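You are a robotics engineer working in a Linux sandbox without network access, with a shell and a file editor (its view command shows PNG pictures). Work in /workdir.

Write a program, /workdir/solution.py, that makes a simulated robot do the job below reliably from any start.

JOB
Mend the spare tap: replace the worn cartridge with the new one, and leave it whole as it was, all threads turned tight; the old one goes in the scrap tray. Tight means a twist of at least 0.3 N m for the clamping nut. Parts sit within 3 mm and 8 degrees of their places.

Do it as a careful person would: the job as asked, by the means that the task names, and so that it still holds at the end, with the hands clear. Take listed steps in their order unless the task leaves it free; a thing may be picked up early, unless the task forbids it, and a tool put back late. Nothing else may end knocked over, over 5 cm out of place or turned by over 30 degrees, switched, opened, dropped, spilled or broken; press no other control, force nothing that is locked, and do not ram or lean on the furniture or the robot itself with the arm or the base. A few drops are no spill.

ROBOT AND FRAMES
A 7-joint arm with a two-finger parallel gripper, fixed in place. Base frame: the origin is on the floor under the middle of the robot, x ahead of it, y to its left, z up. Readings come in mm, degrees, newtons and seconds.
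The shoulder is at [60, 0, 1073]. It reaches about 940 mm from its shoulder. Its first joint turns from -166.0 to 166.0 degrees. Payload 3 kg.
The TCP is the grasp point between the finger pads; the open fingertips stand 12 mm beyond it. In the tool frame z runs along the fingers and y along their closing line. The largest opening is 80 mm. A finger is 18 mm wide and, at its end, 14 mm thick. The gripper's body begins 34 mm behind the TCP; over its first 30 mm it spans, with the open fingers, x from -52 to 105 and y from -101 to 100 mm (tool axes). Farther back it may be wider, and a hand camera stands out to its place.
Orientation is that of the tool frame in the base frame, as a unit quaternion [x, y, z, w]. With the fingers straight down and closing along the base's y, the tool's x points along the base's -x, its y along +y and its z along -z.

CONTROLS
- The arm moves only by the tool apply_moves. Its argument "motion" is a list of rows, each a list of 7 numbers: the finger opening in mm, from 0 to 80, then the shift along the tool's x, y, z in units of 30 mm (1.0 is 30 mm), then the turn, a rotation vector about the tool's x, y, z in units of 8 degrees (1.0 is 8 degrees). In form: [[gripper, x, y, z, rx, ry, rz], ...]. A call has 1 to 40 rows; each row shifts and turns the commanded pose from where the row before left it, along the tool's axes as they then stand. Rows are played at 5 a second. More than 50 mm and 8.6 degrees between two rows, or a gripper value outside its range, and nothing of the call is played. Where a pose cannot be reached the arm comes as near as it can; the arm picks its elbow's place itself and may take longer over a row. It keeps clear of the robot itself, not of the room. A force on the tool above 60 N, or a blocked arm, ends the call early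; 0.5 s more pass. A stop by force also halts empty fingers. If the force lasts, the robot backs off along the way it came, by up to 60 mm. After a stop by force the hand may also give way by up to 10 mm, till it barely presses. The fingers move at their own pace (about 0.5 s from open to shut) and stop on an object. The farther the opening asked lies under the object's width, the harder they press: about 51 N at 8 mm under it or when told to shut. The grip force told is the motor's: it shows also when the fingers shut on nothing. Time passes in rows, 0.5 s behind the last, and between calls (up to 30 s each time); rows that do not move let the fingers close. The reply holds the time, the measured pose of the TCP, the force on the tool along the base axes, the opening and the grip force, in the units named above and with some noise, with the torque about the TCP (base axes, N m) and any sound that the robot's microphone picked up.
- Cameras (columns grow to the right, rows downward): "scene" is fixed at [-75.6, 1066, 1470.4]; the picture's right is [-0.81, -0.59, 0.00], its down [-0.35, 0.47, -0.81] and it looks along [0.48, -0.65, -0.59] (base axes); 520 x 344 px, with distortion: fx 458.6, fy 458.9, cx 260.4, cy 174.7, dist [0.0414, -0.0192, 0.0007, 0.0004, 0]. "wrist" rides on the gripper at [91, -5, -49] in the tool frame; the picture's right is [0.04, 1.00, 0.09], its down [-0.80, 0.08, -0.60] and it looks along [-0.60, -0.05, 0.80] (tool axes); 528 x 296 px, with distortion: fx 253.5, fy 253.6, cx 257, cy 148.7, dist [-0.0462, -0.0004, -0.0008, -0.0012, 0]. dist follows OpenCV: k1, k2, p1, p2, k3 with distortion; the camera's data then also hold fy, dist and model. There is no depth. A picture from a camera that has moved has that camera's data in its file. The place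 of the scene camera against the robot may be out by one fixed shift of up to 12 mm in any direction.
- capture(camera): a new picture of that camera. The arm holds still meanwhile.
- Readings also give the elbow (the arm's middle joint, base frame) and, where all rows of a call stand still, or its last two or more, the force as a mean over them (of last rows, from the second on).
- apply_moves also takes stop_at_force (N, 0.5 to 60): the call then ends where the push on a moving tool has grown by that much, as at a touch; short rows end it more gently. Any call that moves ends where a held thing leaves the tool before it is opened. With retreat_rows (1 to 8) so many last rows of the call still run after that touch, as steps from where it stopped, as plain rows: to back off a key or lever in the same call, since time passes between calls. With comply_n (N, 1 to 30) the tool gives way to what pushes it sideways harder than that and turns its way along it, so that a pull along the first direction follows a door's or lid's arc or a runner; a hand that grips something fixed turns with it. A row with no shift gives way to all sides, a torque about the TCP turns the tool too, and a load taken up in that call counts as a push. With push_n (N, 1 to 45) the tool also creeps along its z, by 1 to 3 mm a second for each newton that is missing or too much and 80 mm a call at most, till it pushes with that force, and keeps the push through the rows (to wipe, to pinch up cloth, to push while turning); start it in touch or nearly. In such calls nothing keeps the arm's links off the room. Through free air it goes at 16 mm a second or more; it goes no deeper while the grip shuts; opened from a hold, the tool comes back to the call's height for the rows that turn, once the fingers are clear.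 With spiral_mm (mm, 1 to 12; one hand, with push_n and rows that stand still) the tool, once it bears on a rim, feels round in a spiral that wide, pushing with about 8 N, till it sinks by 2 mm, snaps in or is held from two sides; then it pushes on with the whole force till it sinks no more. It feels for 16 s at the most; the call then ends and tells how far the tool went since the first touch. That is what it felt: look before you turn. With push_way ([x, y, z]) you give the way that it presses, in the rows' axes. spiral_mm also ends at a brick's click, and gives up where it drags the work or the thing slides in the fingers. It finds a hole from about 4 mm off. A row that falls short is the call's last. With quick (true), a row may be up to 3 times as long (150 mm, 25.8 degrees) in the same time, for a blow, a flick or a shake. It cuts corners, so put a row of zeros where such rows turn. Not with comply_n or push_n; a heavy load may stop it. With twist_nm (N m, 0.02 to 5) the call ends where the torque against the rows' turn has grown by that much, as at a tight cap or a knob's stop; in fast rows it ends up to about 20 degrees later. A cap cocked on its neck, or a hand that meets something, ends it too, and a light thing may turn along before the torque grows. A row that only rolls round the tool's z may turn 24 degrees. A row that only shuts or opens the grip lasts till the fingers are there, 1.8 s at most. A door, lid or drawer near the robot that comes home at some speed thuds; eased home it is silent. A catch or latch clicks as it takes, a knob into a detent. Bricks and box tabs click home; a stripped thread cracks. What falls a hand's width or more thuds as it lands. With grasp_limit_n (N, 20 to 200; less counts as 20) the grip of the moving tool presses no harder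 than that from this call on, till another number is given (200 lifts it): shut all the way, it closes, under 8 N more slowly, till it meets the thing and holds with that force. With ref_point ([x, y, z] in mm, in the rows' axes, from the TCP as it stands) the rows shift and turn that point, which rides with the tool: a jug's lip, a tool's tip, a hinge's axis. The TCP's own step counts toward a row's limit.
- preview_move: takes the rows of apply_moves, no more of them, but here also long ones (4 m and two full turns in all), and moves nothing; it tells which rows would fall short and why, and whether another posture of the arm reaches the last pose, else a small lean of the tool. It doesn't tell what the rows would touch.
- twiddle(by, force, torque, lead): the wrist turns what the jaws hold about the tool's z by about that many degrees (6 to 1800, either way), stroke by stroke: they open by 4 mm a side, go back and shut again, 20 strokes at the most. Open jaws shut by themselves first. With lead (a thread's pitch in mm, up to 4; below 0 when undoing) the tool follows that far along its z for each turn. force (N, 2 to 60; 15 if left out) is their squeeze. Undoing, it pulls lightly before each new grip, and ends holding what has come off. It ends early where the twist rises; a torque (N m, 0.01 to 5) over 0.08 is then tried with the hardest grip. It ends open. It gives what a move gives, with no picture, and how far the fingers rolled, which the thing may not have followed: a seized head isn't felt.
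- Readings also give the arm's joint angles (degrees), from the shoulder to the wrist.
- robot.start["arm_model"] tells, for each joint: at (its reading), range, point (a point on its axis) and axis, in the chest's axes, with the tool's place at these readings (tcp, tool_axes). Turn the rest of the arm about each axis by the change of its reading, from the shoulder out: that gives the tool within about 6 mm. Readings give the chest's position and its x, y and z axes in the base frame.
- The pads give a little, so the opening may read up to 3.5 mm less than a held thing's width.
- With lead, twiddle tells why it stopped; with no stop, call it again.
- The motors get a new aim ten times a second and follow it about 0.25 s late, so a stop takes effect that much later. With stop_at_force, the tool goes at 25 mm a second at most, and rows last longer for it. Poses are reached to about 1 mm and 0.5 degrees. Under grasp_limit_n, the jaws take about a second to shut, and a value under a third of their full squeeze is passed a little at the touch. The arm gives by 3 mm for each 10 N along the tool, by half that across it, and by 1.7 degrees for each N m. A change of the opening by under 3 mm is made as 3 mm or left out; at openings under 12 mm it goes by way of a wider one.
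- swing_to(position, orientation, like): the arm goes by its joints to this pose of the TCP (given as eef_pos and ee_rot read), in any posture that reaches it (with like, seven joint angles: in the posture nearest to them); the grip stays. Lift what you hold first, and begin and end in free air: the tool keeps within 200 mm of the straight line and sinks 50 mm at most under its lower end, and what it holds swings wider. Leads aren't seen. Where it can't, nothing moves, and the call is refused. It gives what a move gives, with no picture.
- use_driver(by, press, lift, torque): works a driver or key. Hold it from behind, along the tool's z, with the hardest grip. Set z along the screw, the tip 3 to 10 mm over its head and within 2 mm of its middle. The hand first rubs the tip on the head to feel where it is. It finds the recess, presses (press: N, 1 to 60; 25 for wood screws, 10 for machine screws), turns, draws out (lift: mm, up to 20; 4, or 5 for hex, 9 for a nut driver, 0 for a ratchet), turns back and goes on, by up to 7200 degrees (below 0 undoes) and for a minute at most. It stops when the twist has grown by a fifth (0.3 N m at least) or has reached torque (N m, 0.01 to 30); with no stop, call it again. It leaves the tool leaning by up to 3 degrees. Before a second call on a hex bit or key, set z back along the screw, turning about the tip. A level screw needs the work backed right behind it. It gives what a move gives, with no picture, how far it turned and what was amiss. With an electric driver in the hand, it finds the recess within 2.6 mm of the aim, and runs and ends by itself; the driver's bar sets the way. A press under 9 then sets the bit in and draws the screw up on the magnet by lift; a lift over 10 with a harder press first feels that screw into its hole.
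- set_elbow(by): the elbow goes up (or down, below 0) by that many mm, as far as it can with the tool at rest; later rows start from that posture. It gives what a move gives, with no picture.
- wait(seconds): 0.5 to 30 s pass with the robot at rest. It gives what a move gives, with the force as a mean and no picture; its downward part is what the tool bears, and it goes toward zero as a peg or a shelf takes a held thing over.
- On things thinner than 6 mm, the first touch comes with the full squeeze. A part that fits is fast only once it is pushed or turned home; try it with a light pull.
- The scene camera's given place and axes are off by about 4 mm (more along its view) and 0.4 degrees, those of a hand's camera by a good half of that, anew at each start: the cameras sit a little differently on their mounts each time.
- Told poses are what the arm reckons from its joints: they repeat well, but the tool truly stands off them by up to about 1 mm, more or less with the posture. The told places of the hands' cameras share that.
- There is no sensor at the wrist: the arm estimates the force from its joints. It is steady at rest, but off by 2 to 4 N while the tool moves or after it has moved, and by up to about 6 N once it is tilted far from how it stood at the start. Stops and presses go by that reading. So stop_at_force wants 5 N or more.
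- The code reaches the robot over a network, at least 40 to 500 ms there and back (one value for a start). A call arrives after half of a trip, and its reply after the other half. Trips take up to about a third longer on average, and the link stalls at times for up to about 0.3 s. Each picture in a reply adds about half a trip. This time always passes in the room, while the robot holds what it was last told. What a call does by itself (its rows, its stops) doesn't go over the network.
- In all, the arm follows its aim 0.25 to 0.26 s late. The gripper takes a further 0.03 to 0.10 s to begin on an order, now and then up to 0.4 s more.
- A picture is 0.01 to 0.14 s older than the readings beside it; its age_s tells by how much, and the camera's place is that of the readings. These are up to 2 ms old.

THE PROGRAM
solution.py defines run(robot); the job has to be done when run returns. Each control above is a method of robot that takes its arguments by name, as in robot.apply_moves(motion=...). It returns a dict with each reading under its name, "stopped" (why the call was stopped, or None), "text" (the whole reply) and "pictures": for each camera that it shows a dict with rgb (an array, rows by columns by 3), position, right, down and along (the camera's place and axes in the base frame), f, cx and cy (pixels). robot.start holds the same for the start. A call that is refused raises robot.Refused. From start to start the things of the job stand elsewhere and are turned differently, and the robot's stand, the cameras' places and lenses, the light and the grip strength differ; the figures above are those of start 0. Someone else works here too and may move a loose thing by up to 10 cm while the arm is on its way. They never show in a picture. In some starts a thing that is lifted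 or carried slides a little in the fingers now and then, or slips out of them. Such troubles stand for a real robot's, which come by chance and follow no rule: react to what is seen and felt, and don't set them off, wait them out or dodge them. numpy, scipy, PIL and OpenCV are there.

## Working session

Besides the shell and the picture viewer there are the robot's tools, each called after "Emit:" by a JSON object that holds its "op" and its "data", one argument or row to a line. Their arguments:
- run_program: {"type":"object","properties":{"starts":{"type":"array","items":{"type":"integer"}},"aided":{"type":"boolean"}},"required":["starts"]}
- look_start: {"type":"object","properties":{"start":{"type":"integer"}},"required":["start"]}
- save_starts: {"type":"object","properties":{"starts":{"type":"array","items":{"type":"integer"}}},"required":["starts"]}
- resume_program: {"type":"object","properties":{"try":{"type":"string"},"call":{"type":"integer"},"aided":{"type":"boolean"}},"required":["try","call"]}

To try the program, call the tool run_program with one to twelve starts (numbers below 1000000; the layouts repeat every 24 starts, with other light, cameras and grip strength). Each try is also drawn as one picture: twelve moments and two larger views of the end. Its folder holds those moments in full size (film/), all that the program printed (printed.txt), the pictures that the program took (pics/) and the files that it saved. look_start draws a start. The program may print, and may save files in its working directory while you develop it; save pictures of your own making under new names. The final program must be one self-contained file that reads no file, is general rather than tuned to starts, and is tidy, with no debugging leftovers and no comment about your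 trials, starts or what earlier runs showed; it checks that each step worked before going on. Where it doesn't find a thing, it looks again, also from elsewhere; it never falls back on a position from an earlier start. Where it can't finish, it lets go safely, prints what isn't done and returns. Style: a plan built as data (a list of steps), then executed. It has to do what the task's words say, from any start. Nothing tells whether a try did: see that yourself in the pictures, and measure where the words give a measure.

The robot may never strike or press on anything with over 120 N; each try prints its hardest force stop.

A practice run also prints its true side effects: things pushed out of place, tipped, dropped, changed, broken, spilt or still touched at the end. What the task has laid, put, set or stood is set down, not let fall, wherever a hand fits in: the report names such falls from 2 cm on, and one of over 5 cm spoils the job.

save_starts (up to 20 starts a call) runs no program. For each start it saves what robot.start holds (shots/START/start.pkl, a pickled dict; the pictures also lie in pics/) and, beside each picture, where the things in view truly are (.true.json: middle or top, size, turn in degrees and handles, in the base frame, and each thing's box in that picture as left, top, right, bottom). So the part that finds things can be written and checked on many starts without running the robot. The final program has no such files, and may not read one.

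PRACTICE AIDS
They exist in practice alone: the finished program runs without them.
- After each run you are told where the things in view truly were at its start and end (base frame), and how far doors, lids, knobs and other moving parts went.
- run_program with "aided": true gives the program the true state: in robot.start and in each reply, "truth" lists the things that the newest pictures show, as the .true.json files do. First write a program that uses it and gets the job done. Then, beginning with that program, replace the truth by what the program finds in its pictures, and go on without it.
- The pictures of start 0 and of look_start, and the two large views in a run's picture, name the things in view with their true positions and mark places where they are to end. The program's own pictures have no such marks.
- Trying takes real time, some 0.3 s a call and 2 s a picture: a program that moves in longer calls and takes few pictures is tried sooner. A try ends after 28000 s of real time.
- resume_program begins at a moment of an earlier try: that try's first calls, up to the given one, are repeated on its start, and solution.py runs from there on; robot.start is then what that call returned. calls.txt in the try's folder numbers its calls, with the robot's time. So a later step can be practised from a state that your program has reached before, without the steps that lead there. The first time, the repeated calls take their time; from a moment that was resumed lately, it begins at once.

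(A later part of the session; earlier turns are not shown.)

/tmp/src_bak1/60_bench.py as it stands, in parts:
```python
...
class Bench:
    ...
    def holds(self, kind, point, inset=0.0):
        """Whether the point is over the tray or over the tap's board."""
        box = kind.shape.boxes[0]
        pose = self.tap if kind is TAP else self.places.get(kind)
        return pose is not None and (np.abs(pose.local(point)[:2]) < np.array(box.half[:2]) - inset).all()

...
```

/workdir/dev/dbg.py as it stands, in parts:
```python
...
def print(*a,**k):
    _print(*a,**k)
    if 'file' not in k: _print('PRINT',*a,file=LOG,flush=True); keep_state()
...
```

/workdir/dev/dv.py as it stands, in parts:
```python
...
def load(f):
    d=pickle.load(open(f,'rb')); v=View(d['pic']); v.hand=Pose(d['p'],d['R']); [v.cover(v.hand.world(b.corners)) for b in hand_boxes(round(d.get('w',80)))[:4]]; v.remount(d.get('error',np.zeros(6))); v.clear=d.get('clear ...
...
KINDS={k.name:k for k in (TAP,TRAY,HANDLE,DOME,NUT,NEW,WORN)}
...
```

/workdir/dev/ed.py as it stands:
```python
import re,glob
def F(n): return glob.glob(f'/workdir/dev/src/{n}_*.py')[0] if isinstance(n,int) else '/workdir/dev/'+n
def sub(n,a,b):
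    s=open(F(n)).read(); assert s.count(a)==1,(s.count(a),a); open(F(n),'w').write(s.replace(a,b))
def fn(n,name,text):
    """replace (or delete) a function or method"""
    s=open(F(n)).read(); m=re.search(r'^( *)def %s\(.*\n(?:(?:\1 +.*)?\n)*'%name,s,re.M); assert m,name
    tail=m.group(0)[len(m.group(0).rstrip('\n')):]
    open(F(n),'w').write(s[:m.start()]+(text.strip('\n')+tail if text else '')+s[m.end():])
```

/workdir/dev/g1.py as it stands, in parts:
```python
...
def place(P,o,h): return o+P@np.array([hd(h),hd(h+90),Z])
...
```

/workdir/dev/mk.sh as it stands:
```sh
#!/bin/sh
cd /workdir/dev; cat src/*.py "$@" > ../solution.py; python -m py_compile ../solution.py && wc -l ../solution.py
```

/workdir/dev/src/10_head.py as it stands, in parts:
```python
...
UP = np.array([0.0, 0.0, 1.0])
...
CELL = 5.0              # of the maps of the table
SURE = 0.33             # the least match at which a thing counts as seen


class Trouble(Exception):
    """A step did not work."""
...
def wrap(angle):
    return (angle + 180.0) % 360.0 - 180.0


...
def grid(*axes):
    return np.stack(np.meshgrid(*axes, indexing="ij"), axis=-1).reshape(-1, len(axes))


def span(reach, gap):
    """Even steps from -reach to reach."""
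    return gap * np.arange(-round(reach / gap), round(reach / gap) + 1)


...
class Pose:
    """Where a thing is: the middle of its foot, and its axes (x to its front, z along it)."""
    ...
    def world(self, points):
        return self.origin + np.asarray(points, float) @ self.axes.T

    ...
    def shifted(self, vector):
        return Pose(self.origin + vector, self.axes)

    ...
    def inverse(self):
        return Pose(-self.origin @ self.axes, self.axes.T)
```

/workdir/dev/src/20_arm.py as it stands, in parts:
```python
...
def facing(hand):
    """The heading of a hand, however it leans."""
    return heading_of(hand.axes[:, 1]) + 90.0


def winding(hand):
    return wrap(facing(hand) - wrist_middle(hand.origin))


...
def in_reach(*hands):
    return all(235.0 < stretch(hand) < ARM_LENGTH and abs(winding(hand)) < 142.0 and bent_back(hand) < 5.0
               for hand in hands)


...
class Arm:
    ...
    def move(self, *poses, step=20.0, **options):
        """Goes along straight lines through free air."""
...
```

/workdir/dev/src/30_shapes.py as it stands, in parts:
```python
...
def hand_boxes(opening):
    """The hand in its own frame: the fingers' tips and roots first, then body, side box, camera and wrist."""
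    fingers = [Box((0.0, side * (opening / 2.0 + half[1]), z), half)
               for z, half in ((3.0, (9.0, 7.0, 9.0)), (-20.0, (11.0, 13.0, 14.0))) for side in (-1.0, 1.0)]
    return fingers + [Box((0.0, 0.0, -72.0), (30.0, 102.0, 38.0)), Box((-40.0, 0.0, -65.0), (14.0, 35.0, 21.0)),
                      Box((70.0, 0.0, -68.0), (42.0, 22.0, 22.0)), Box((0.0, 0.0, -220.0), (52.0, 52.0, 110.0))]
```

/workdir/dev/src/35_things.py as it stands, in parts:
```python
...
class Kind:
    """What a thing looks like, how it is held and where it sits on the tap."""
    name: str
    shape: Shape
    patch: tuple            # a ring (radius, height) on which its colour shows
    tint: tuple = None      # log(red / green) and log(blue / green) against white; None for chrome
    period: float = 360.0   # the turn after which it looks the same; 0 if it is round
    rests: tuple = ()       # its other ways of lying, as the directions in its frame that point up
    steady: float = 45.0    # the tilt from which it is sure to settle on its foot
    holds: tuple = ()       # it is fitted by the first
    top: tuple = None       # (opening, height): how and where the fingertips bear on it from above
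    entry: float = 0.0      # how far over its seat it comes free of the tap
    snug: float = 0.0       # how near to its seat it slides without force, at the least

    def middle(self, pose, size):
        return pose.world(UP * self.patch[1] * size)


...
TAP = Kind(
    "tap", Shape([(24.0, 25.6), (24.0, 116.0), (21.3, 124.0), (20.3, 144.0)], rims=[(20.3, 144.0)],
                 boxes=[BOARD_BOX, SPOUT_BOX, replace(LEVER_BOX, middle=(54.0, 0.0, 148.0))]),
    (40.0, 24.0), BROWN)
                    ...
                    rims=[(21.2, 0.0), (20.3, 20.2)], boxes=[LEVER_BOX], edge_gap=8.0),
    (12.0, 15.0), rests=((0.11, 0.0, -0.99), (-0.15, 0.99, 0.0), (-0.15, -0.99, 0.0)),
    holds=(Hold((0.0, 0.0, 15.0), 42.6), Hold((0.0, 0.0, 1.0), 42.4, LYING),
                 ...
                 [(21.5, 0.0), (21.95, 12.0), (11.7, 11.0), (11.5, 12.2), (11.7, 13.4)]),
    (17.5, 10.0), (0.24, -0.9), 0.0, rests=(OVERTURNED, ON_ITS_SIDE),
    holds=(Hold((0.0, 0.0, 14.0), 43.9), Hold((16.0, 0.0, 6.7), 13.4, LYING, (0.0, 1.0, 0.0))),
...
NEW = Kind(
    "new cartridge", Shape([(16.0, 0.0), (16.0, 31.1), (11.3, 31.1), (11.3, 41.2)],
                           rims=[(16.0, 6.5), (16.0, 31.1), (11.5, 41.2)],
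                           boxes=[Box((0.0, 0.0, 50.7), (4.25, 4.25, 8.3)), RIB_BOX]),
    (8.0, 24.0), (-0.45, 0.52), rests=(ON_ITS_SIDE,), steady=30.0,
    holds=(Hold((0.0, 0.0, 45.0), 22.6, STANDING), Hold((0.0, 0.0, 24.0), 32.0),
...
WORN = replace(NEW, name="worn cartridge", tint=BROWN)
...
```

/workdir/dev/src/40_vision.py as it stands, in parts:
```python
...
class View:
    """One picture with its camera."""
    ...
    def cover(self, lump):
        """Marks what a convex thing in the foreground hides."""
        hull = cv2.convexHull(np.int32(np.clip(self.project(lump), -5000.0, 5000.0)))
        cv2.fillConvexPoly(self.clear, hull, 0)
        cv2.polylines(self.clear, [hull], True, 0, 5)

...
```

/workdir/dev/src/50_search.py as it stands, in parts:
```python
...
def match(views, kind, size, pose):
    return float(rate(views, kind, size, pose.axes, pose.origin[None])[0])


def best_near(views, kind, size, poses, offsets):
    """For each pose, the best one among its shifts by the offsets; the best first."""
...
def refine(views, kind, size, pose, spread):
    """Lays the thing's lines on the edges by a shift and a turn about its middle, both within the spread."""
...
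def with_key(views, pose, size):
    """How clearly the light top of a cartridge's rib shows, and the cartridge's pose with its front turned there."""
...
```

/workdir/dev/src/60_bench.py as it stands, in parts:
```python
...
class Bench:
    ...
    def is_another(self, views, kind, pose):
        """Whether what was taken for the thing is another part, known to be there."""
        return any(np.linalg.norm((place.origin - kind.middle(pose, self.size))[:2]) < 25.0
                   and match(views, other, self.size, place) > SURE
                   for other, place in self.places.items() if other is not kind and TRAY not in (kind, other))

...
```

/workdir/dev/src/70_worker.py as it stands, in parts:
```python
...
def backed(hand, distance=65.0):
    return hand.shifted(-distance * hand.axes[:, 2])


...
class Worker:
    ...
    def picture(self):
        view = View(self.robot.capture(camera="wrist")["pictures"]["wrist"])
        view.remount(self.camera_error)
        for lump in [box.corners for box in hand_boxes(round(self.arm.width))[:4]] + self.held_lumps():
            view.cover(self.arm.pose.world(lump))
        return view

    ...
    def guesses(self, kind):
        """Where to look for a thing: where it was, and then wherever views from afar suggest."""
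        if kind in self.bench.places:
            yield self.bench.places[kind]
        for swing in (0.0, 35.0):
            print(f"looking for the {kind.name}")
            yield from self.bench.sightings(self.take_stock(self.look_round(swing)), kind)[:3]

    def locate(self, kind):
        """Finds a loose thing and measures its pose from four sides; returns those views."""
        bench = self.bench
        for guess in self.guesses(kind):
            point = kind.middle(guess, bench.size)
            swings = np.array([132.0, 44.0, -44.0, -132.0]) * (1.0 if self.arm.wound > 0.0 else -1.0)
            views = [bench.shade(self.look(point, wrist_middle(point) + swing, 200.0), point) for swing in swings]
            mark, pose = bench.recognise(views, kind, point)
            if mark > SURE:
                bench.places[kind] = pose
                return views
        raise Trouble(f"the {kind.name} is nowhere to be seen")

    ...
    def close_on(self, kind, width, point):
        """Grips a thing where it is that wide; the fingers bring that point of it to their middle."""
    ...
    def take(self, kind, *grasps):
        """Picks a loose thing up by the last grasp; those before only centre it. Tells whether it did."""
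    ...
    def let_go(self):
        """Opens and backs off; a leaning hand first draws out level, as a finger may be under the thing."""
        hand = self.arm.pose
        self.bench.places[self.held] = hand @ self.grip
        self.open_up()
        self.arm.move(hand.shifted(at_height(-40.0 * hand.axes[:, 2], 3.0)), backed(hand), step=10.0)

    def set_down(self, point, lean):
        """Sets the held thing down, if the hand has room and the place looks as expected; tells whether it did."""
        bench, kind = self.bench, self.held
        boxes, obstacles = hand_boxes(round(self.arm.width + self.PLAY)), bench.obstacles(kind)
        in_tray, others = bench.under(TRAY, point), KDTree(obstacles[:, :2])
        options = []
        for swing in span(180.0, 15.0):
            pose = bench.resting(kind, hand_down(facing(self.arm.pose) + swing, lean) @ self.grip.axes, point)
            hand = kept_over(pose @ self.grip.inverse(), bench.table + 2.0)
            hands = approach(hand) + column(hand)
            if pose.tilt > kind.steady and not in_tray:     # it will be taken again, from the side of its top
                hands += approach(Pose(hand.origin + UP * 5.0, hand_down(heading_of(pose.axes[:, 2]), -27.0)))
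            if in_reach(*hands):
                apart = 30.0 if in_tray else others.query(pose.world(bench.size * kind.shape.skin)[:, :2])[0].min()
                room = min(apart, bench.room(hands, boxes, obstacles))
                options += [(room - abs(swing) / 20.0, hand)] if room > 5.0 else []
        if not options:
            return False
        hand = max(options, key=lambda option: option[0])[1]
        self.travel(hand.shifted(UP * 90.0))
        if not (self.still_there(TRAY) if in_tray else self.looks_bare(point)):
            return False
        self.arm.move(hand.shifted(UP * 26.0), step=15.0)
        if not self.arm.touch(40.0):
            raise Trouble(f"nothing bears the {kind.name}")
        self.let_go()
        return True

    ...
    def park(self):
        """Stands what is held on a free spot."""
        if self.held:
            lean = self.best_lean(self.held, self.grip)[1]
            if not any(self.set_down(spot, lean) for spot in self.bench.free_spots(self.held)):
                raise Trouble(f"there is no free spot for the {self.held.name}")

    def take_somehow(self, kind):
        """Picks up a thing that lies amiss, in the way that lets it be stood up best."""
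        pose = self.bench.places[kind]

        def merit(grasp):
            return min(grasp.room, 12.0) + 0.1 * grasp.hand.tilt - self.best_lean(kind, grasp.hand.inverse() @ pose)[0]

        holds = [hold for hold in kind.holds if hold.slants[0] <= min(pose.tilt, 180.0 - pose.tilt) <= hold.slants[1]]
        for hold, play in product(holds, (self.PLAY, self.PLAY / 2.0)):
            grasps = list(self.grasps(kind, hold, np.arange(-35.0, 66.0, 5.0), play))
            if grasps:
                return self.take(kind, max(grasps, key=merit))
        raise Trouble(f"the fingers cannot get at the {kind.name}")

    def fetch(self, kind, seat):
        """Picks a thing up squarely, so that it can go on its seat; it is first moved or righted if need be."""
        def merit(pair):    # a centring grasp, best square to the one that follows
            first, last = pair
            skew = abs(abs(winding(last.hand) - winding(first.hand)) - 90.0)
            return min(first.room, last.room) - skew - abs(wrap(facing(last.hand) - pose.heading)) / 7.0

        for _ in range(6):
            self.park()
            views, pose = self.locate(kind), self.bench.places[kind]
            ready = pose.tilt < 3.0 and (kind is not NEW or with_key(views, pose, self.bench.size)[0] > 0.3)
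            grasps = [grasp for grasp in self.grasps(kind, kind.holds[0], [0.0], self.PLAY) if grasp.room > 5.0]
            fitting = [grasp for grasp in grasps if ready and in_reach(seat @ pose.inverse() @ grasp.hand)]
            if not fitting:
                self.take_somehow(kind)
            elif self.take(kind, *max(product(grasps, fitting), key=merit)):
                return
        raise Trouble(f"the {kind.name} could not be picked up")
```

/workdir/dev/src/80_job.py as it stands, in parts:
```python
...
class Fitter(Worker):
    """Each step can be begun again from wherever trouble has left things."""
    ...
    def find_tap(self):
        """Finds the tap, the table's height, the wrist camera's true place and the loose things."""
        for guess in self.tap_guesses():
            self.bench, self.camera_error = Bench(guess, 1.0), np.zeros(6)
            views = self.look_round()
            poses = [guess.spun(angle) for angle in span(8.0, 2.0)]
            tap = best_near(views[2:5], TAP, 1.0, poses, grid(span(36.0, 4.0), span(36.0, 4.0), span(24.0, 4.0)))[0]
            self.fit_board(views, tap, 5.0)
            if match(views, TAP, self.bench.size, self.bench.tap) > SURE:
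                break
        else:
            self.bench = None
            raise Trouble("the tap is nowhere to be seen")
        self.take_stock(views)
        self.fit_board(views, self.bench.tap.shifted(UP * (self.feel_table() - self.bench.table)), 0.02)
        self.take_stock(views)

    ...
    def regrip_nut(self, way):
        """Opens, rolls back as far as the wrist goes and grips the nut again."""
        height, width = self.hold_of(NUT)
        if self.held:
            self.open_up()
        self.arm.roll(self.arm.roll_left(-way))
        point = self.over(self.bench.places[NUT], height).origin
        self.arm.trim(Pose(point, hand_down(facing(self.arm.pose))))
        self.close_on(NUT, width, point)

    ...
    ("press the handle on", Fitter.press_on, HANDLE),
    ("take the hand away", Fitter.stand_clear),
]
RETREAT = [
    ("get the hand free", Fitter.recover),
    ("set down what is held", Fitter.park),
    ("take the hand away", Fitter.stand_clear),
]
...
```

```bash
cd /workdir/dev; cat > p_.py <<'EOF'
from ed import *
sub(10,'SURE = 0.33             # the least match at which a thing counts as seen\n','')
sub(35,'''    rests: tuple = () ''','''    sure: float = 0.38      # the least match at which it counts as seen
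    rests: tuple = () ''')
sub(35,'(12.0, 15.0), rests=','(12.0, 15.0), sure=0.33, rests=')
sub(35,'(0.24, -0.9), 0.0, rests=','(0.24, -0.9), 0.0, sure=0.48, rests=')
sub(60,'self.size, place) > SURE','self.size, place) > other.sure')
sub(70,'if mark > SURE:','if mark > kind.sure:')
sub(80,'self.bench.tap) > SURE','self.bench.tap) > TAP.sure')
sub(70,'''            if self.held:
                self.let_go()
            if not self.lay_hold''','''            if self.held:
                self.leave()
            if not self.lay_hold''')
sub(70,'''{kind.name}")
        self.let_go()
        return True
''','''{kind.name}")
        self.leave()
        return True
''')
sub(70,'''    def set_down(self, point, lean):
''','''    def clings(self, kind):
        """Whether the thing just let go shows on a finger rather than in its place."""
        views, size, hand = [self.picture()], self.bench.size, self.arm.pose
        poses = [hand @ self.grip.shifted([0.0, side * self.PLAY / 2.0, 0.0]) for side in (-1.0, 1.0)]
        pose = best_near(views, kind, size, poses, grid(*[span(3.0, 1.0)] * 3))[0]
        pose = refine(views, kind, size, pose, [2.0, 2.0, 2.0, 5.0, 5.0, 3.0])
        return match(views, kind, size, pose) > max(0.25, match(views, kind, size, self.bench.places[kind]) + 0.1)

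    def leave(self):
        """Lets go of a loose thing; if it comes along on a finger, it is put back, gripped anew and let go again."""
        kind, hand = self.held, self.arm.pose
        for _ in range(4):
            self.let_go()
            if not self.clings(kind):
                return
            self.arm.move(hand.shifted(UP * 2.0), step=5.0)
            self.close_on(kind, self.held_width, hand.origin)
        raise Trouble(f"the {kind.name} clings to a finger")

    def set_down(self, point, lean):
''')
sub(70,'''        raise Trouble(f"the fingers cannot get at the {kind.name}")
''','''        del self.bench.places[kind]     # it may have been mistaken, so it is looked for anew
        raise Trouble(f"the fingers cannot get at the {kind.name}")
''')
fn(70,'fetch','''
    def fetch(self, kind, seat):
        """Picks a thing up squarely, so that it can go on its seat; it is first moved or righted if need be."""
        def merit(series):
            skew = np.abs(np.abs(np.diff([winding(grasp.hand) for grasp in series])) - 90.0).sum()
            return min(grasp.room for grasp in series) - skew - abs(wrap(facing(series[-1].hand) - pose.heading)) / 15.0

        size = self.bench.size
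        for _ in range(6):
            self.park()
            views, pose = self.locate(kind), self.bench.places[kind]
            ready = pose.tilt < 3.0 and (kind is not NEW or with_key(views, pose, size)[0] > 0.3)
            grasps = [grasp for grasp in self.grasps(kind, kind.holds[0], [0.0], self.PLAY) if grasp.room > 5.0]
            fitting = [grasp for grasp in grasps if ready and in_reach(seat @ pose.inverse() @ grasp.hand)]
            centring = [grasps] if match(views, kind, size, pose) < 0.55 else []    # crosswise, if it is seen poorly
            if not fitting:
                self.take_somehow(kind)
            elif self.take(kind, *max(product(*centring, fitting), key=merit)):
                return
        raise Trouble(f"the {kind.name} could not be picked up")
''')
sub(80,'''    ("take the hand away", Fitter.stand_clear),
]
RETREAT''','''    ("see that the worn cartridge is still in the tray", Fitter.scrap, WORN),
    ("take the hand away", Fitter.stand_clear),
]
RETREAT''')
EOF
python p_.py; grep -n SURE src/*.py
cat > c2.py <<'EOF'
from dv import *
from types import SimpleNamespace as NS
out={}
def test(f,kind,grip,place,tag):
    v=load(f); w=Fitter.__new__(Fitter); w.picture=lambda:v; w.arm=NS(pose=v.hand); w.grip=grip
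    w.bench=NS(size=v.d['tap'][2],places={kind:place(v)})
    if tag=='held':
        v.clear=View(v.d['pic']).clear; [v.cover(v.hand.world(b.corners)) for b in hand_boxes(round(v.d['w']))[:4]]
    out.setdefault((tag,kind.name),[]).append(int(w.clings(kind)))
G={}
for f in sorted(glob.glob('/workdir/runs/03[18]_*/*_looks_bare.pkl')+glob.glob('/workdir/runs/03[18]_*/*_still_there.pkl')):
    d=pickle.load(open(f,'rb'))
    if d['held']:
        k=KINDS[d['held'][0]]; test(f,k,Pose(*d['held'][1:]).shifted([0,8.,0]),lambda v:(v.hand@Pose(*d['held'][1:])).shifted(-65*UP),'held')
    elif 'still' in f:
        n=min(d['places'],key=lambda n:np.linalg.norm(d['places'][n][0][:2]-d['p'][:2])); p=Pose(*d['places'][n])
        test(f,KINDS[n],backed(Pose(d['p'],d['R']),-65.).inverse()@p,lambda v:p,'CLING' if 'start4/242' in f else 'free')
        if 'start4/242' not in f: test(f,KINDS[n],backed(Pose(d['p'],d['R']),-65.).inverse()@p,lambda v:p.shifted([9.,7,0]),'free, settled elsewhere')
for k in sorted(out): print(k,''.join(map(str,out[k])))
EOF
python c2.py
```

```text
('CLING', 'nut') 1
('free', 'dome') 000000000000000
('free', 'handle') 000000000000000
('free', 'new cartridge') 0000000000000000
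('free', 'nut') 000000000000000000000000
('free, settled elsewhere', 'dome') 000000000000000
('free, settled elsewhere', 'handle') 000000100000000
('free, settled elsewhere', 'new cartridge') 0000000000000000
('free, settled elsewhere', 'nut') 000000000000000000000000
('held', 'dome') 1111111111111
('held', 'handle') 111111111111
('held', 'nut') 1111111111111
('held', 'worn cartridge') 111111111111
```

```bash
cd /workdir/dev; python - <<'EOF'
from ed import *
sub(70,'> max(0.25, match(','> max(0.3, match(')
EOF
python c2.py | grep -v "^('free'," ; ./mk.sh; awk 'length>120{print FNR": "length}' ../solution.py; cp ../solution.py clean_040.py
```

```text
('CLING', 'nut') 1
('free, settled elsewhere', 'dome') 000000000000000
('free, settled elsewhere', 'handle') 000000000000000
('free, settled elsewhere', 'new cartridge') 0000000000000000
('free, settled elsewhere', 'nut') 000000000000000000000000
('held', 'dome') 1111111111111
('held', 'handle') 111101111111
('held', 'nut') 1111111011111
('held', 'worn cartridge') 111111111111
1502 ../solution.py
```

Emit:
{"op": "run_program", "data": {
  "starts": [24012,24037,24062,24088,24113,24138,24163,24189,24214,24239]
}}

```text
start 24012: the program ran to its end; ended at 824 s after 389 calls; force stops 0; side effects: none; picture: runs/040_start24012/film.png
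truly, at the start (base frame, mm): new cartridge middle [445.0, 251.0, 766.0], turned -106.0 degrees; dome cover middle [517.0, 552.0, 847.0], turned -76.0 degrees; mixer handle middle [483.0, 543.0, 880.0], turned -76.0 degrees; scrap tray top [503.0, 417.0, 742.0], turned 178.0 degrees; green mailer middle [566.0, -12.0, 737.0], turned -69.0 degrees; green mailer front wall middle [480.0, -46.0, 737.0], turned to 0.0 degrees (shut 90.0, open 0.0); green mailer left outer wall middle [518.0, 114.0, 737.0], turned to 0.0 degrees (shut 90.0, open 0.0); green mailer left front ear middle [435.0, 74.0, 737.0], turned to -0.0 degrees (shut 90.0, open 0.0); green mailer back wall middle [653.0, 21.0, 737.0], turned to -0.0 degrees (shut 90.0, open 0.0); green mailer left wall top middle [505.0, 146.0, 737.0], turned to 0.0 degrees (shut 90.0, open 0.0); green mailer left back ear middle [606.0, 139.0, 737.0], turned to 0.0 degrees (shut 90.0, open 0.0); green mailer left inner wall middle [493.0, 178.0, 737.0], turned to 0.0 degrees (shut 90.0, open 0.0); green mailer right outer wall middle [615.0, -138.0, 737.0], turned to 0.0 degrees (shut 90.0, open 0.0); green mailer right front ear middle [526.0, -164.0, 737.0], turned to -0.0 degrees (shut 90.0, open 0.0); green mailer right back ear middle [697.0, -99.0, 737.0], turned to 0.0 degrees (shut 90.0, open 0.0); green mailer right wall top middle [627.0, -171.0, 737.0], turned to 0.0 degrees (shut 90.0, open 0.0)
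truly, at the end (base frame, mm): dome cover middle [517.0, 552.0, 847.0], turned -75.0 degrees; mixer handle middle [483.0, 543.0, 880.0], turned -76.0 degrees; worn cartridge middle [503.0, 414.0, 772.0], turned -60.0 degrees; scrap tray top [503.0, 417.0, 742.0], turned 178.0 degrees; spare tap leaflet middle [700.0, 574.0, 868.0], turned -78.0 degrees; scrap tray middle [503.0, 417.0, 749.0], turned 178.0 degrees; dish soap bar middle [688.0, 244.0, 758.0], turned -11.0 degrees
truly, parts that move: green mailer front wall turns from 90 (shut) to 0 (open) degrees: 0 at the start, 0 to 0 on the way, 0 at the end; green mailer left outer wall turns from 90 (shut) to 0 (open) degrees: 0 at the start, 0 to 0 on the way, 0 at the end; green mailer left front ear turns from 90 (shut) to 0 (open) degrees: -0 at the start, -0 to -0 on the way, -0 at the end; green mailer back wall turns from 90 (shut) to 0 (open) degrees: -0 at the start, -0 to -0 on the way, -0 at the end; green mailer left wall top turns from 90 (shut) to 0 (open) degrees: 0 at the start, 0 to 0 on the way, 0 at the end; green mailer left back ear turns from 90 (shut) to 0 (open) degrees: 0 at the start, 0 to 0 on the way, 0 at the end; green mailer left inner wall turns from 90 (shut) to 0 (open) degrees: 0 at the start, 0 to 0 on the way, 0 at the end; green mailer right outer wall turns from 90 (shut) to 0 (open) degrees: 0 at the start, 0 to 0 on the way, 0 at the end
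the nut bore a twist of 0.66 N m
the tap is mended

start 24037: the program ran to its end; ended at 787 s after 373 calls; force stops 0; side effects: none; picture: runs/040_start24037/film.png
truly, at the start (base frame, mm): new cartridge middle [376.0, 307.0, 773.0], turned 147.0 degrees; dome cover middle [493.0, 521.0, 851.0], turned -82.0 degrees; mixer handle middle [459.0, 516.0, 884.0], turned -82.0 degrees; scrap tray top [489.0, 361.0, 747.0], turned 44.0 degrees
truly, at the end (base frame, mm): dome cover middle [493.0, 521.0, 851.0], turned -81.0 degrees; mixer handle middle [459.0, 515.0, 884.0], turned -80.0 degrees; worn cartridge middle [488.0, 362.0, 777.0], turned -81.0 degrees; scrap tray top [489.0, 361.0, 747.0], turned 44.0 degrees; spare tap leaflet middle [725.0, 506.0, 876.0], turned -84.0 degrees; scrap tray middle [489.0, 361.0, 754.0], turned 44.0 degrees; dish soap bar middle [572.0, 245.0, 754.0], turned -46.0 degrees
truly, parts that move: green mailer left inner wall turns from 90 (shut) to 0 (open) degrees: 0 at the start, 0 to 0 on the way, 0 at the end; green mailer left wall top turns from 90 (shut) to 0 (open) degrees: 0 at the start, 0 to 0 on the way, 0 at the end; green mailer left outer wall turns from 90 (shut) to 0 (open) degrees: 0 at the start, 0 to 0 on the way, 0 at the end; green mailer left front ear turns from 90 (shut) to 0 (open) degrees: -0 at the start, -0 to -0 on the way, -0 at the end; green mailer left back ear turns from 90 (shut) to 0 (open) degrees: 0 at the start, 0 to 0 on the way, 0 at the end; green mailer left lid wing turns from 90 (shut) to 0 (open) degrees: 0 at the start, 0 to 0 on the way, 0 at the end; green mailer front wall turns from 90 (shut) to 0 (open) degrees: 0 at the start, 0 to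 0 on the way, 0 at the end; green mailer back wall turns from 90 (shut) to 0 (open) degrees: -0 at the start, -0 to -0 on the way, -0 at the end
the nut bore a twist of 0.67 N m
the tap is mended

start 24062: the program ran to its end; ended at 765 s after 374 calls; force stops 0; side effects: none; picture: runs/040_start24062/film.png
truly, at the start (base frame, mm): new cartridge middle [108.0, 415.0, 773.0], turned 5.0 degrees; dome cover middle [59.0, 662.0, 855.0], turned -44.0 degrees; mixer handle middle [34.0, 636.0, 888.0], turned -44.0 degrees; scrap tray top [-3.0, 506.0, 746.0], turned -21.0 degrees; dish soap bar middle [316.0, 484.0, 754.0], turned 57.0 degrees; green mailer left lid wing middle [389.0, 397.0, 744.0], turned to 0.0 degrees (shut 90.0, open 0.0); green mailer left back ear middle [331.0, 322.0, 744.0], turned to 0.0 degrees (shut 90.0, open 0.0); green mailer left inner wall middle [219.0, 282.0, 744.0], turned to 0.0 degrees (shut 90.0, open 0.0); green mailer left wall top middle [248.0, 265.0, 744.0], turned to 0.0 degrees (shut 90.0, open 0.0); green mailer left outer wall middle [279.0, 247.0, 744.0], turned to 0.0 degrees (shut 90.0, open 0.0); spare tap leaflet middle [197.0, 800.0, 875.0], turned -36.0 degrees; green mailer lid middle [488.0, 338.0, 744.0], turned to -0.0 degrees (shut 90.0, open 0.0); green mailer tuck flap middle [532.0, 414.0, 744.0], turned to -0.0 degrees (shut 90.0, open 0.0)
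truly, at the end (base frame, mm): dome cover middle [59.0, 662.0, 855.0], turned -43.0 degrees; mixer handle middle [34.0, 636.0, 888.0], turned -43.0 degrees; worn cartridge middle [-4.0, 505.0, 777.0], turned -43.0 degrees; scrap tray top [-3.0, 508.0, 746.0], turned -21.0 degrees; spare tap leaflet middle [197.0, 800.0, 875.0], turned -36.0 degrees; scrap tray middle [-3.0, 508.0, 752.0], turned -21.0 degrees; dish soap bar middle [316.0, 484.0, 754.0], turned 57.0 degrees
truly, parts that move: green mailer left lid wing turns from 90 (shut) to 0 (open) degrees: 0 at the start, 0 to 0 on the way, 0 at the end; green mailer left back ear turns from 90 (shut) to 0 (open) degrees: 0 at the start, 0 to 0 on the way, 0 at the end; green mailer left inner wall turns from 90 (shut) to 0 (open) degrees: 0 at the start, 0 to 0 on the way, 0 at the end; green mailer left wall top turns from 90 (shut) to 0 (open) degrees: 0 at the start, 0 to 0 on the way, 0 at the end; green mailer left outer wall turns from 90 (shut) to 0 (open) degrees: 0 at the start, 0 to 0 on the way, 0 at the end; green mailer lid turns from 90 (shut) to 0 (open) degrees: -0 at the start, -0 to -0 on the way, -0 at the end; green mailer tuck flap turns from 90 (shut) to 0 (open) degrees: -0 at the start, -0 to -0 on the way, -0 at the end; green mailer left front ear turns from 90 (shut) to 0 (open) degrees: -0 at the start, -0 to -0 on the way, -0 at the end
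the nut bore a twist of 0.69 N m
the tap is mended

start 24088: the program ran to its end; ended at 888 s after 437 calls; force stops 0; side effects: none; picture: runs/040_start24088/film.png
truly, at the start (base frame, mm): new cartridge middle [453.0, 522.0, 775.0], turned -119.0 degrees; dome cover middle [600.0, 446.0, 854.0], turned -100.0 degrees; mixer handle middle [566.0, 452.0, 887.0], turned -100.0 degrees; scrap tray top [444.0, 259.0, 749.0], turned -137.0 degrees; scrap tray middle [444.0, 259.0, 755.0], turned -137.0 degrees
truly, at the end (base frame, mm): dome cover middle [600.0, 446.0, 854.0], turned -100.0 degrees; mixer handle middle [566.0, 451.0, 887.0], turned -99.0 degrees; worn cartridge middle [442.0, 259.0, 779.0], turned -100.0 degrees; scrap tray top [444.0, 259.0, 749.0], turned -137.0 degrees; spare tap leaflet middle [756.0, 362.0, 878.0], turned -98.0 degrees; scrap tray middle [444.0, 259.0, 755.0], turned -137.0 degrees
truly, parts that move: green mailer left inner wall turns from 90 (shut) to 0 (open) degrees: 0 at the start, 0 to 0 on the way, 0 at the end; green mailer left wall top turns from 90 (shut) to 0 (open) degrees: 0 at the start, 0 to 0 on the way, 0 at the end; green mailer left outer wall turns from 90 (shut) to 0 (open) degrees: 0 at the start, 0 to 0 on the way, 0 at the end; green mailer left front ear turns from 90 (shut) to 0 (open) degrees: -0 at the start, -0 to -0 on the way, -0 at the end; green mailer left back ear turns from 90 (shut) to 0 (open) degrees: 0 at the start, 0 to 0 on the way, 0 at the end; green mailer left lid wing turns from 90 (shut) to 0 (open) degrees: 0 at the start, 0 to 0 on the way, 0 at the end; green mailer front wall turns from 90 (shut) to 0 (open) degrees: 0 at the start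, 0 to 0 on the way, 0 at the end; green mailer back wall turns from 90 (shut) to 0 (open) degrees: -0 at the start, -0 to -0 on the way, -0 at the end
screw the nut tight: the nut does not go on
the nut bore a twist of 0.70 N m
press the handle on: the handle does not go on
the tap is mended

start 24113: the program ran to its end; ended at 855 s after 426 calls; force stops 0; side effects: none; picture: runs/040_start24113/film.png
truly, at the start (base frame, mm): new cartridge middle [577.0, 178.0, 771.0], turned 55.0 degrees; dome cover middle [551.0, 274.0, 852.0], turned -99.0 degrees; mixer handle middle [515.0, 279.0, 885.0], turned -99.0 degrees; scrap tray top [380.0, 205.0, 744.0], turned -19.0 degrees; scrap tray middle [380.0, 205.0, 751.0], turned -19.0 degrees
truly, at the end (base frame, mm): dome cover middle [551.0, 274.0, 852.0], turned -98.0 degrees; mixer handle middle [516.0, 282.0, 885.0], turned -103.0 degrees; worn cartridge middle [378.0, 206.0, 775.0], turned -100.0 degrees; scrap tray top [380.0, 205.0, 744.0], turned -19.0 degrees; spare tap leaflet middle [756.0, 185.0, 873.0], turned -97.0 degrees; scrap tray middle [380.0, 205.0, 751.0], turned -19.0 degrees; dish soap bar middle [558.0, 8.0, 751.0], turned -44.0 degrees
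truly, parts that move: green mailer left inner wall turns from 90 (shut) to 0 (open) degrees: 0 at the start, 0 to 0 on the way, 0 at the end; green mailer left wall top turns from 90 (shut) to 0 (open) degrees: 0 at the start, 0 to 0 on the way, 0 at the end; green mailer left outer wall turns from 90 (shut) to 0 (open) degrees: 0 at the start, 0 to 0 on the way, 0 at the end; green mailer left front ear turns from 90 (shut) to 0 (open) degrees: -0 at the start, -0 to -0 on the way, -0 at the end; green mailer left back ear turns from 90 (shut) to 0 (open) degrees: 0 at the start, 0 to 0 on the way, 0 at the end; green mailer left lid wing turns from 90 (shut) to 0 (open) degrees: 0 at the start, 0 to 0 on the way, 0 at the end; green mailer back wall turns from 90 (shut) to 0 (open) degrees: -0 at the start, -0 to -0 on the way, -0 at the end
the nut bore a twist of 0.60 N m
press the handle on: the handle does not go on
the tap is mended

start 24138: the program ran to its end; ended at 865 s after 377 calls; force stops 0; side effects: none; picture: runs/040_start24138/film.png
truly, at the start (base frame, mm): new cartridge middle [278.0, 425.0, 766.0], turned 76.0 degrees; dome cover middle [457.0, 528.0, 846.0], turned -76.0 degrees; mixer handle middle [423.0, 520.0, 878.0], turned -76.0 degrees; scrap tray top [493.0, 368.0, 741.0], turned -57.0 degrees
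truly, at the end (base frame, mm): dome cover middle [457.0, 528.0, 846.0], turned -76.0 degrees; mixer handle middle [423.0, 519.0, 878.0], turned -75.0 degrees; worn cartridge middle [493.0, 368.0, 770.0], turned -76.0 degrees; scrap tray top [494.0, 369.0, 741.0], turned -57.0 degrees; spare tap leaflet middle [673.0, 594.0, 869.0], turned -75.0 degrees; scrap tray middle [494.0, 369.0, 748.0], turned -57.0 degrees; dish soap bar middle [621.0, 298.0, 748.0], turned 43.0 degrees; green mailer left inner wall middle [507.0, 229.0, 738.0], turned to 0.0 degrees (shut 90.0, open 0.0); green mailer left wall top middle [508.0, 194.0, 738.0], turned to 0.0 degrees (shut 90.0, open 0.0)
truly, parts that move: green mailer left inner wall turns from 90 (shut) to 0 (open) degrees: 0 at the start, 0 to 0 on the way, 0 at the end; green mailer left wall top turns from 90 (shut) to 0 (open) degrees: 0 at the start, 0 to 0 on the way, 0 at the end; green mailer left front ear turns from 90 (shut) to 0 (open) degrees: -0 at the start, -0 to -0 on the way, -0 at the end; green mailer left outer wall turns from 90 (shut) to 0 (open) degrees: 0 at the start, 0 to 0 on the way, 0 at the end; green mailer left back ear turns from 90 (shut) to 0 (open) degrees: 0 at the start, 0 to 0 on the way, 0 at the end; green mailer front wall turns from 90 (shut) to 0 (open) degrees: 0 at the start, 0 to 0 on the way, 0 at the end; green mailer left lid wing turns from 90 (shut) to 0 (open) degrees: 0 at the start, 0 to 0 on the way, 0 at the end; green mailer back wall turns from 90 (shut) to 0 (open) degrees: -0 at the start, -0 to -0 on the way, -0 at the end
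the nut bore a twist of 0.67 N m
the tap is mended

start 24163: the program ran to its end; ended at 783 s after 364 calls; force stops 0; side effects: none; picture: runs/040_start24163/film.png
truly, at the start (base frame, mm): new cartridge middle [462.0, 439.0, 770.0], turned 167.0 degrees; dome cover middle [573.0, 569.0, 848.0], turned -82.0 degrees; mixer handle middle [539.0, 564.0, 880.0], turned -82.0 degrees; scrap tray top [593.0, 379.0, 745.0], turned -69.0 degrees
truly, at the end (base frame, mm): dome cover middle [573.0, 569.0, 848.0], turned -83.0 degrees; mixer handle middle [539.0, 564.0, 880.0], turned -81.0 degrees; worn cartridge middle [592.0, 379.0, 774.0], turned -82.0 degrees; scrap tray top [595.0, 380.0, 745.0], turned -69.0 degrees; spare tap leaflet middle [824.0, 604.0, 874.0], turned -90.0 degrees; scrap tray middle [595.0, 380.0, 751.0], turned -69.0 degrees; dish soap bar middle [755.0, 297.0, 752.0], turned 60.0 degrees
truly, parts that move: green mailer left inner wall turns from 90 (shut) to 0 (open) degrees: 0 at the start, 0 to 0 on the way, 0 at the end; green mailer left wall top turns from 90 (shut) to 0 (open) degrees: 0 at the start, 0 to 0 on the way, 0 at the end; green mailer left outer wall turns from 90 (shut) to 0 (open) degrees: 0 at the start, 0 to 0 on the way, 0 at the end; green mailer left back ear turns from 90 (shut) to 0 (open) degrees: 0 at the start, 0 to 0 on the way, 0 at the end; green mailer left front ear turns from 90 (shut) to 0 (open) degrees: -0 at the start, -0 to -0 on the way, -0 at the end; green mailer left lid wing turns from 90 (shut) to 0 (open) degrees: 0 at the start, 0 to 0 on the way, 0 at the end; green mailer front wall turns from 90 (shut) to 0 (open) degrees: 0 at the start, 0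 to 0 on the way, 0 at the end; green mailer back wall turns from 90 (shut) to 0 (open) degrees: -0 at the start, -0 to -0 on the way, -0 at the end
the nut bore a twist of 0.70 N m
the tap is mended

start 24189: the program ran to its end; ended at 858 s after 394 calls; force stops 0; side effects: none; picture: runs/040_start24189/film.png
truly, at the start (base frame, mm): new cartridge middle [414.0, 298.0, 769.0], turned 0.0 degrees; dome cover middle [502.0, 553.0, 850.0], turned -82.0 degrees; mixer handle middle [467.0, 547.0, 883.0], turned -82.0 degrees; scrap tray top [393.0, 433.0, 742.0], turned 109.0 degrees; green mailer front wall middle [386.0, 33.0, 739.0], turned to 0.0 degrees (shut 90.0, open 0.0); green mailer middle [478.0, 30.0, 739.0], turned -92.0 degrees; green mailer left front ear middle [391.0, 160.0, 739.0], turned to -0.0 degrees (shut 90.0, open 0.0); green mailer right front ear middle [382.0, -94.0, 739.0], turned to -0.0 degrees (shut 90.0, open 0.0); green mailer left outer wall middle [483.0, 165.0, 739.0], turned to 0.0 degrees (shut 90.0, open 0.0); green mailer back wall middle [571.0, 27.0, 739.0], turned to -0.0 degrees (shut 90.0, open 0.0); green mailer right outer wall middle [474.0, -105.0, 739.0], turned to 0.0 degrees (shut 90.0, open 0.0); green mailer left wall top middle [484.0, 200.0, 739.0], turned to 0.0 degrees (shut 90.0, open 0.0)
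truly, at the end (base frame, mm): dome cover middle [502.0, 553.0, 850.0], turned -82.0 degrees; mixer handle middle [467.0, 547.0, 883.0], turned -82.0 degrees; worn cartridge middle [392.0, 434.0, 772.0], turned -82.0 degrees; scrap tray top [393.0, 433.0, 742.0], turned 109.0 degrees; spare tap leaflet middle [735.0, 593.0, 871.0], turned -86.0 degrees; scrap tray middle [393.0, 433.0, 749.0], turned 109.0 degrees; dish soap bar middle [595.0, 258.0, 760.0], turned -24.0 degrees; green mailer left inner wall middle [485.0, 234.0, 739.0], turned to 0.0 degrees (shut 90.0, open 0.0)
truly, parts that move: green mailer front wall turns from 90 (shut) to 0 (open) degrees: 0 at the start, 0 to 0 on the way, 0 at the end; green mailer left front ear turns from 90 (shut) to 0 (open) degrees: -0 at the start, -0 to -0 on the way, -0 at the end; green mailer right front ear turns from 90 (shut) to 0 (open) degrees: -0 at the start, -0 to -0 on the way, -0 at the end; green mailer left outer wall turns from 90 (shut) to 0 (open) degrees: 0 at the start, 0 to 0 on the way, 0 at the end; green mailer back wall turns from 90 (shut) to 0 (open) degrees: -0 at the start, -0 to -0 on the way, -0 at the end; green mailer right outer wall turns from 90 (shut) to 0 (open) degrees: 0 at the start, 0 to 0 on the way, 0 at the end; green mailer left wall top turns from 90 (shut) to 0 (open) degrees: 0 at the start, 0 to 0 on the way, 0 at the end; green mailer left inner wall turns from 90 (shut) to 0 (open) degrees: 0 at the start, 0 to 0 on the way, 0 at the end
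the nut bore a twist of 0.61 N m
the tap is mended

start 24214: the program ran to its end; ended at 827 s after 383 calls; force stops 0; side effects: none; picture: runs/040_start24214/film.png
truly, at the start (base frame, mm): new cartridge middle [27.0, 493.0, 778.0], turned -90.0 degrees; dome cover middle [86.0, 694.0, 859.0], turned -50.0 degrees; mixer handle middle [59.0, 671.0, 892.0], turned -50.0 degrees; scrap tray top [175.0, 557.0, 752.0], turned -171.0 degrees
truly, at the end (base frame, mm): dome cover middle [86.0, 694.0, 859.0], turned -50.0 degrees; mixer handle middle [59.0, 671.0, 892.0], turned -49.0 degrees; worn cartridge middle [174.0, 557.0, 782.0], turned -49.0 degrees; scrap tray top [175.0, 559.0, 752.0], turned -171.0 degrees; spare tap leaflet middle [280.0, 846.0, 881.0], turned -49.0 degrees; scrap tray middle [175.0, 559.0, 758.0], turned -171.0 degrees; dish soap bar middle [370.0, 548.0, 760.0], turned 39.0 degrees
truly, parts that move: green mailer left inner wall turns from 90 (shut) to 0 (open) degrees: 0 at the start, 0 to 0 on the way, 0 at the end; green mailer left wall top turns from 90 (shut) to 0 (open) degrees: 0 at the start, 0 to 0 on the way, 0 at the end; green mailer left outer wall turns from 90 (shut) to 0 (open) degrees: 0 at the start, 0 to 0 on the way, 0 at the end; green mailer left back ear turns from 90 (shut) to 0 (open) degrees: 0 at the start, 0 to 0 on the way, 0 at the end; green mailer left front ear turns from 90 (shut) to 0 (open) degrees: -0 at the start, -0 to -0 on the way, -0 at the end; green mailer left lid wing turns from 90 (shut) to 0 (open) degrees: 0 at the start, 0 to 0 on the way, 0 at the end; green mailer lid turns from 90 (shut) to 0 (open) degrees: -0 at the start, -0 to -0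 on the way, -0 at the end; green mailer tuck flap turns from 90 (shut) to 0 (open) degrees: -0 at the start, -0 to -0 on the way, -0 at the end
the nut bore a twist of 0.67 N m
the tap is mended

start 24239: the program ran to its end; ended at 886 s after 384 calls; force stops 0; side effects: none; picture: runs/040_start24239/film.png
truly, at the start (base frame, mm): new cartridge middle [206.0, 469.0, 773.0], turned 160.0 degrees; dome cover middle [246.0, 638.0, 855.0], turned -59.0 degrees; mixer handle middle [215.0, 620.0, 889.0], turned -59.0 degrees; scrap tray top [111.0, 526.0, 747.0], turned 122.0 degrees; scrap tray middle [111.0, 526.0, 754.0], turned 122.0 degrees; spare tap leaflet middle [422.0, 703.0, 875.0], turned -65.0 degrees
truly, at the end (base frame, mm): dome cover middle [246.0, 638.0, 855.0], turned -59.0 degrees; mixer handle middle [215.0, 620.0, 889.0], turned -60.0 degrees; worn cartridge middle [109.0, 526.0, 777.0], turned -59.0 degrees; scrap tray top [112.0, 528.0, 747.0], turned 122.0 degrees; spare tap leaflet middle [422.0, 703.0, 875.0], turned -65.0 degrees; scrap tray middle [112.0, 528.0, 754.0], turned 122.0 degrees; dish soap bar middle [464.0, 376.0, 779.0], turned -75.0 degrees
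truly, parts that move: green mailer left inner wall turns from 90 (shut) to 0 (open) degrees: 0 at the start, 0 to 0 on the way, 0 at the end; green mailer left wall top turns from 90 (shut) to 0 (open) degrees: 0 at the start, 0 to 0 on the way, 0 at the end; green mailer left outer wall turns from 90 (shut) to 0 (open) degrees: 0 at the start, 0 to 0 on the way, 0 at the end; green mailer left front ear turns from 90 (shut) to 0 (open) degrees: -0 at the start, -0 to -0 on the way, -0 at the end; green mailer left back ear turns from 90 (shut) to 0 (open) degrees: 0 at the start, 0 to 0 on the way, 0 at the end; green mailer left lid wing turns from 90 (shut) to 0 (open) degrees: 0 at the start, 0 to 0 on the way, 0 at the end; green mailer back wall turns from 90 (shut) to 0 (open) degrees: -0 at the start, -0 to -0 on the way, -0 at the end; green mailer lid turns from 90 (shut) to 0 (open) degrees: -0 at the start, -0 to -0 on the way, -0 at the end
the nut bore a twist of 0.64 N m
the tap is mended
```

```bash
cd /workdir/dev; ./mk.sh dbg.py; awk 'NR>=372{printf "%s:%.1f%s ",$1,$2-p,($4=="capture"?"c":"")} {p=$2}' ../runs/040_start24113/calls.txt
```

```text
1608 ../solution.py
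372:0.1c 373:17.5 374:0.1c 375:3.2 376:1.4 377:1.4 378:2.1 379:0.1c 380:3.1 381:0.1c 382:3.4 383:1.4 384:1.8 385:3.4 386:1.6 387:3.1 388:1.2 389:0.8 390:0.8 391:1.1 392:1.4 393:2.2 394:3.6 395:0.0c 396:3.9 397:0.0c 398:5.7 399:2.6 400:1.4 401:3.2 402:1.3 403:2.2 404:6.4 405:0.8 406:3.6 407:1.3 408:0.8 409:0.8 410:0.8 411:0.7 412:0.8 413:0.8 414:0.8 415:0.8 416:1.2 417:0.9 418:3.6 419:0.1c 420:3.6 421:0.1c 422:3.6 423:0.1c 424:3.5 425:0.0c 426:9.2 
```

Emit:
{"op": "run_program", "data": {
  "starts": [24088,24113],
  "aided": true
}}

```text
start 24088: the program ran to its end; ended at 936 s after 491 calls; force stops 0; side effects: none; picture: runs/041_start24088/film.png
truly, at the start (base frame, mm): new cartridge middle [453.0, 522.0, 775.0], turned -119.0 degrees; dome cover middle [600.0, 446.0, 854.0], turned -100.0 degrees; mixer handle middle [566.0, 452.0, 887.0], turned -100.0 degrees; scrap tray top [444.0, 259.0, 749.0], turned -137.0 degrees; scrap tray middle [444.0, 259.0, 755.0], turned -137.0 degrees
truly, at the end (base frame, mm): dome cover middle [600.0, 446.0, 854.0], turned -100.0 degrees; mixer handle middle [566.0, 451.0, 887.0], turned -99.0 degrees; worn cartridge middle [442.0, 259.0, 779.0], turned -99.0 degrees; scrap tray top [444.0, 259.0, 749.0], turned -137.0 degrees; spare tap leaflet middle [756.0, 362.0, 878.0], turned -98.0 degrees; scrap tray middle [444.0, 259.0, 755.0], turned -137.0 degrees
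truly, parts that move: green mailer left inner wall turns from 90 (shut) to 0 (open) degrees: 0 at the start, 0 to 0 on the way, 0 at the end; green mailer left wall top turns from 90 (shut) to 0 (open) degrees: 0 at the start, 0 to 0 on the way, 0 at the end; green mailer left outer wall turns from 90 (shut) to 0 (open) degrees: 0 at the start, 0 to 0 on the way, 0 at the end; green mailer left front ear turns from 90 (shut) to 0 (open) degrees: -0 at the start, -0 to -0 on the way, -0 at the end; green mailer left back ear turns from 90 (shut) to 0 (open) degrees: 0 at the start, 0 to 0 on the way, 0 at the end; green mailer left lid wing turns from 90 (shut) to 0 (open) degrees: 0 at the start, 0 to 0 on the way, 0 at the end; green mailer front wall turns from 90 (shut) to 0 (open) degrees: 0 at the start, 0 to 0 on the way, 0 at the end; green mailer back wall turns from 90 (shut) to 0 (open) degrees: -0 at the start, -0 to -0 on the way, -0 at the end
looking for the new cartridge
press the new cartridge in: the new cartridge is not home
the nut bore a twist of 0.71 N m
the tap is mended

start 24113: the program ran to its end; ended at 923 s after 455 calls; force stops 0; side effects: none; picture: runs/041_start24113/film.png
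truly, at the start (base frame, mm): new cartridge middle [577.0, 178.0, 771.0], turned 55.0 degrees; dome cover middle [551.0, 274.0, 852.0], turned -99.0 degrees; mixer handle middle [515.0, 279.0, 885.0], turned -99.0 degrees; scrap tray top [380.0, 205.0, 744.0], turned -19.0 degrees; scrap tray middle [380.0, 205.0, 751.0], turned -19.0 degrees
truly, at the end (base frame, mm): dome cover middle [551.0, 274.0, 852.0], turned -97.0 degrees; mixer handle middle [515.0, 279.0, 885.0], turned -98.0 degrees; worn cartridge middle [376.0, 205.0, 775.0], turned -99.0 degrees; scrap tray top [380.0, 205.0, 744.0], turned -19.0 degrees; spare tap leaflet middle [756.0, 185.0, 873.0], turned -97.0 degrees; scrap tray middle [380.0, 205.0, 751.0], turned -19.0 degrees; dish soap bar middle [558.0, 8.0, 751.0], turned -44.0 degrees
truly, parts that move: green mailer left inner wall turns from 90 (shut) to 0 (open) degrees: 0 at the start, 0 to 0 on the way, 0 at the end; green mailer left wall top turns from 90 (shut) to 0 (open) degrees: 0 at the start, 0 to 0 on the way, 0 at the end; green mailer left outer wall turns from 90 (shut) to 0 (open) degrees: 0 at the start, 0 to 0 on the way, 0 at the end; green mailer left front ear turns from 90 (shut) to 0 (open) degrees: -0 at the start, -0 to -0 on the way, -0 at the end; green mailer left back ear turns from 90 (shut) to 0 (open) degrees: 0 at the start, 0 to 0 on the way, 0 at the end; green mailer left lid wing turns from 90 (shut) to 0 (open) degrees: 0 at the start, 0 to 0 on the way, 0 at the end; green mailer lid turns from 90 (shut) to 0 (open) degrees: -0 at the start, -0 to -0 on the way, -0 at the end; green mailer tuck flap turns from 90 (shut) to 0 (open) degrees: -0 at the start, -0 to -0 on the way, -0 at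 the end
looking for the new cartridge
the nut bore a twist of 0.60 N m
press the handle on: the handle does not go on
the tap is mended
```

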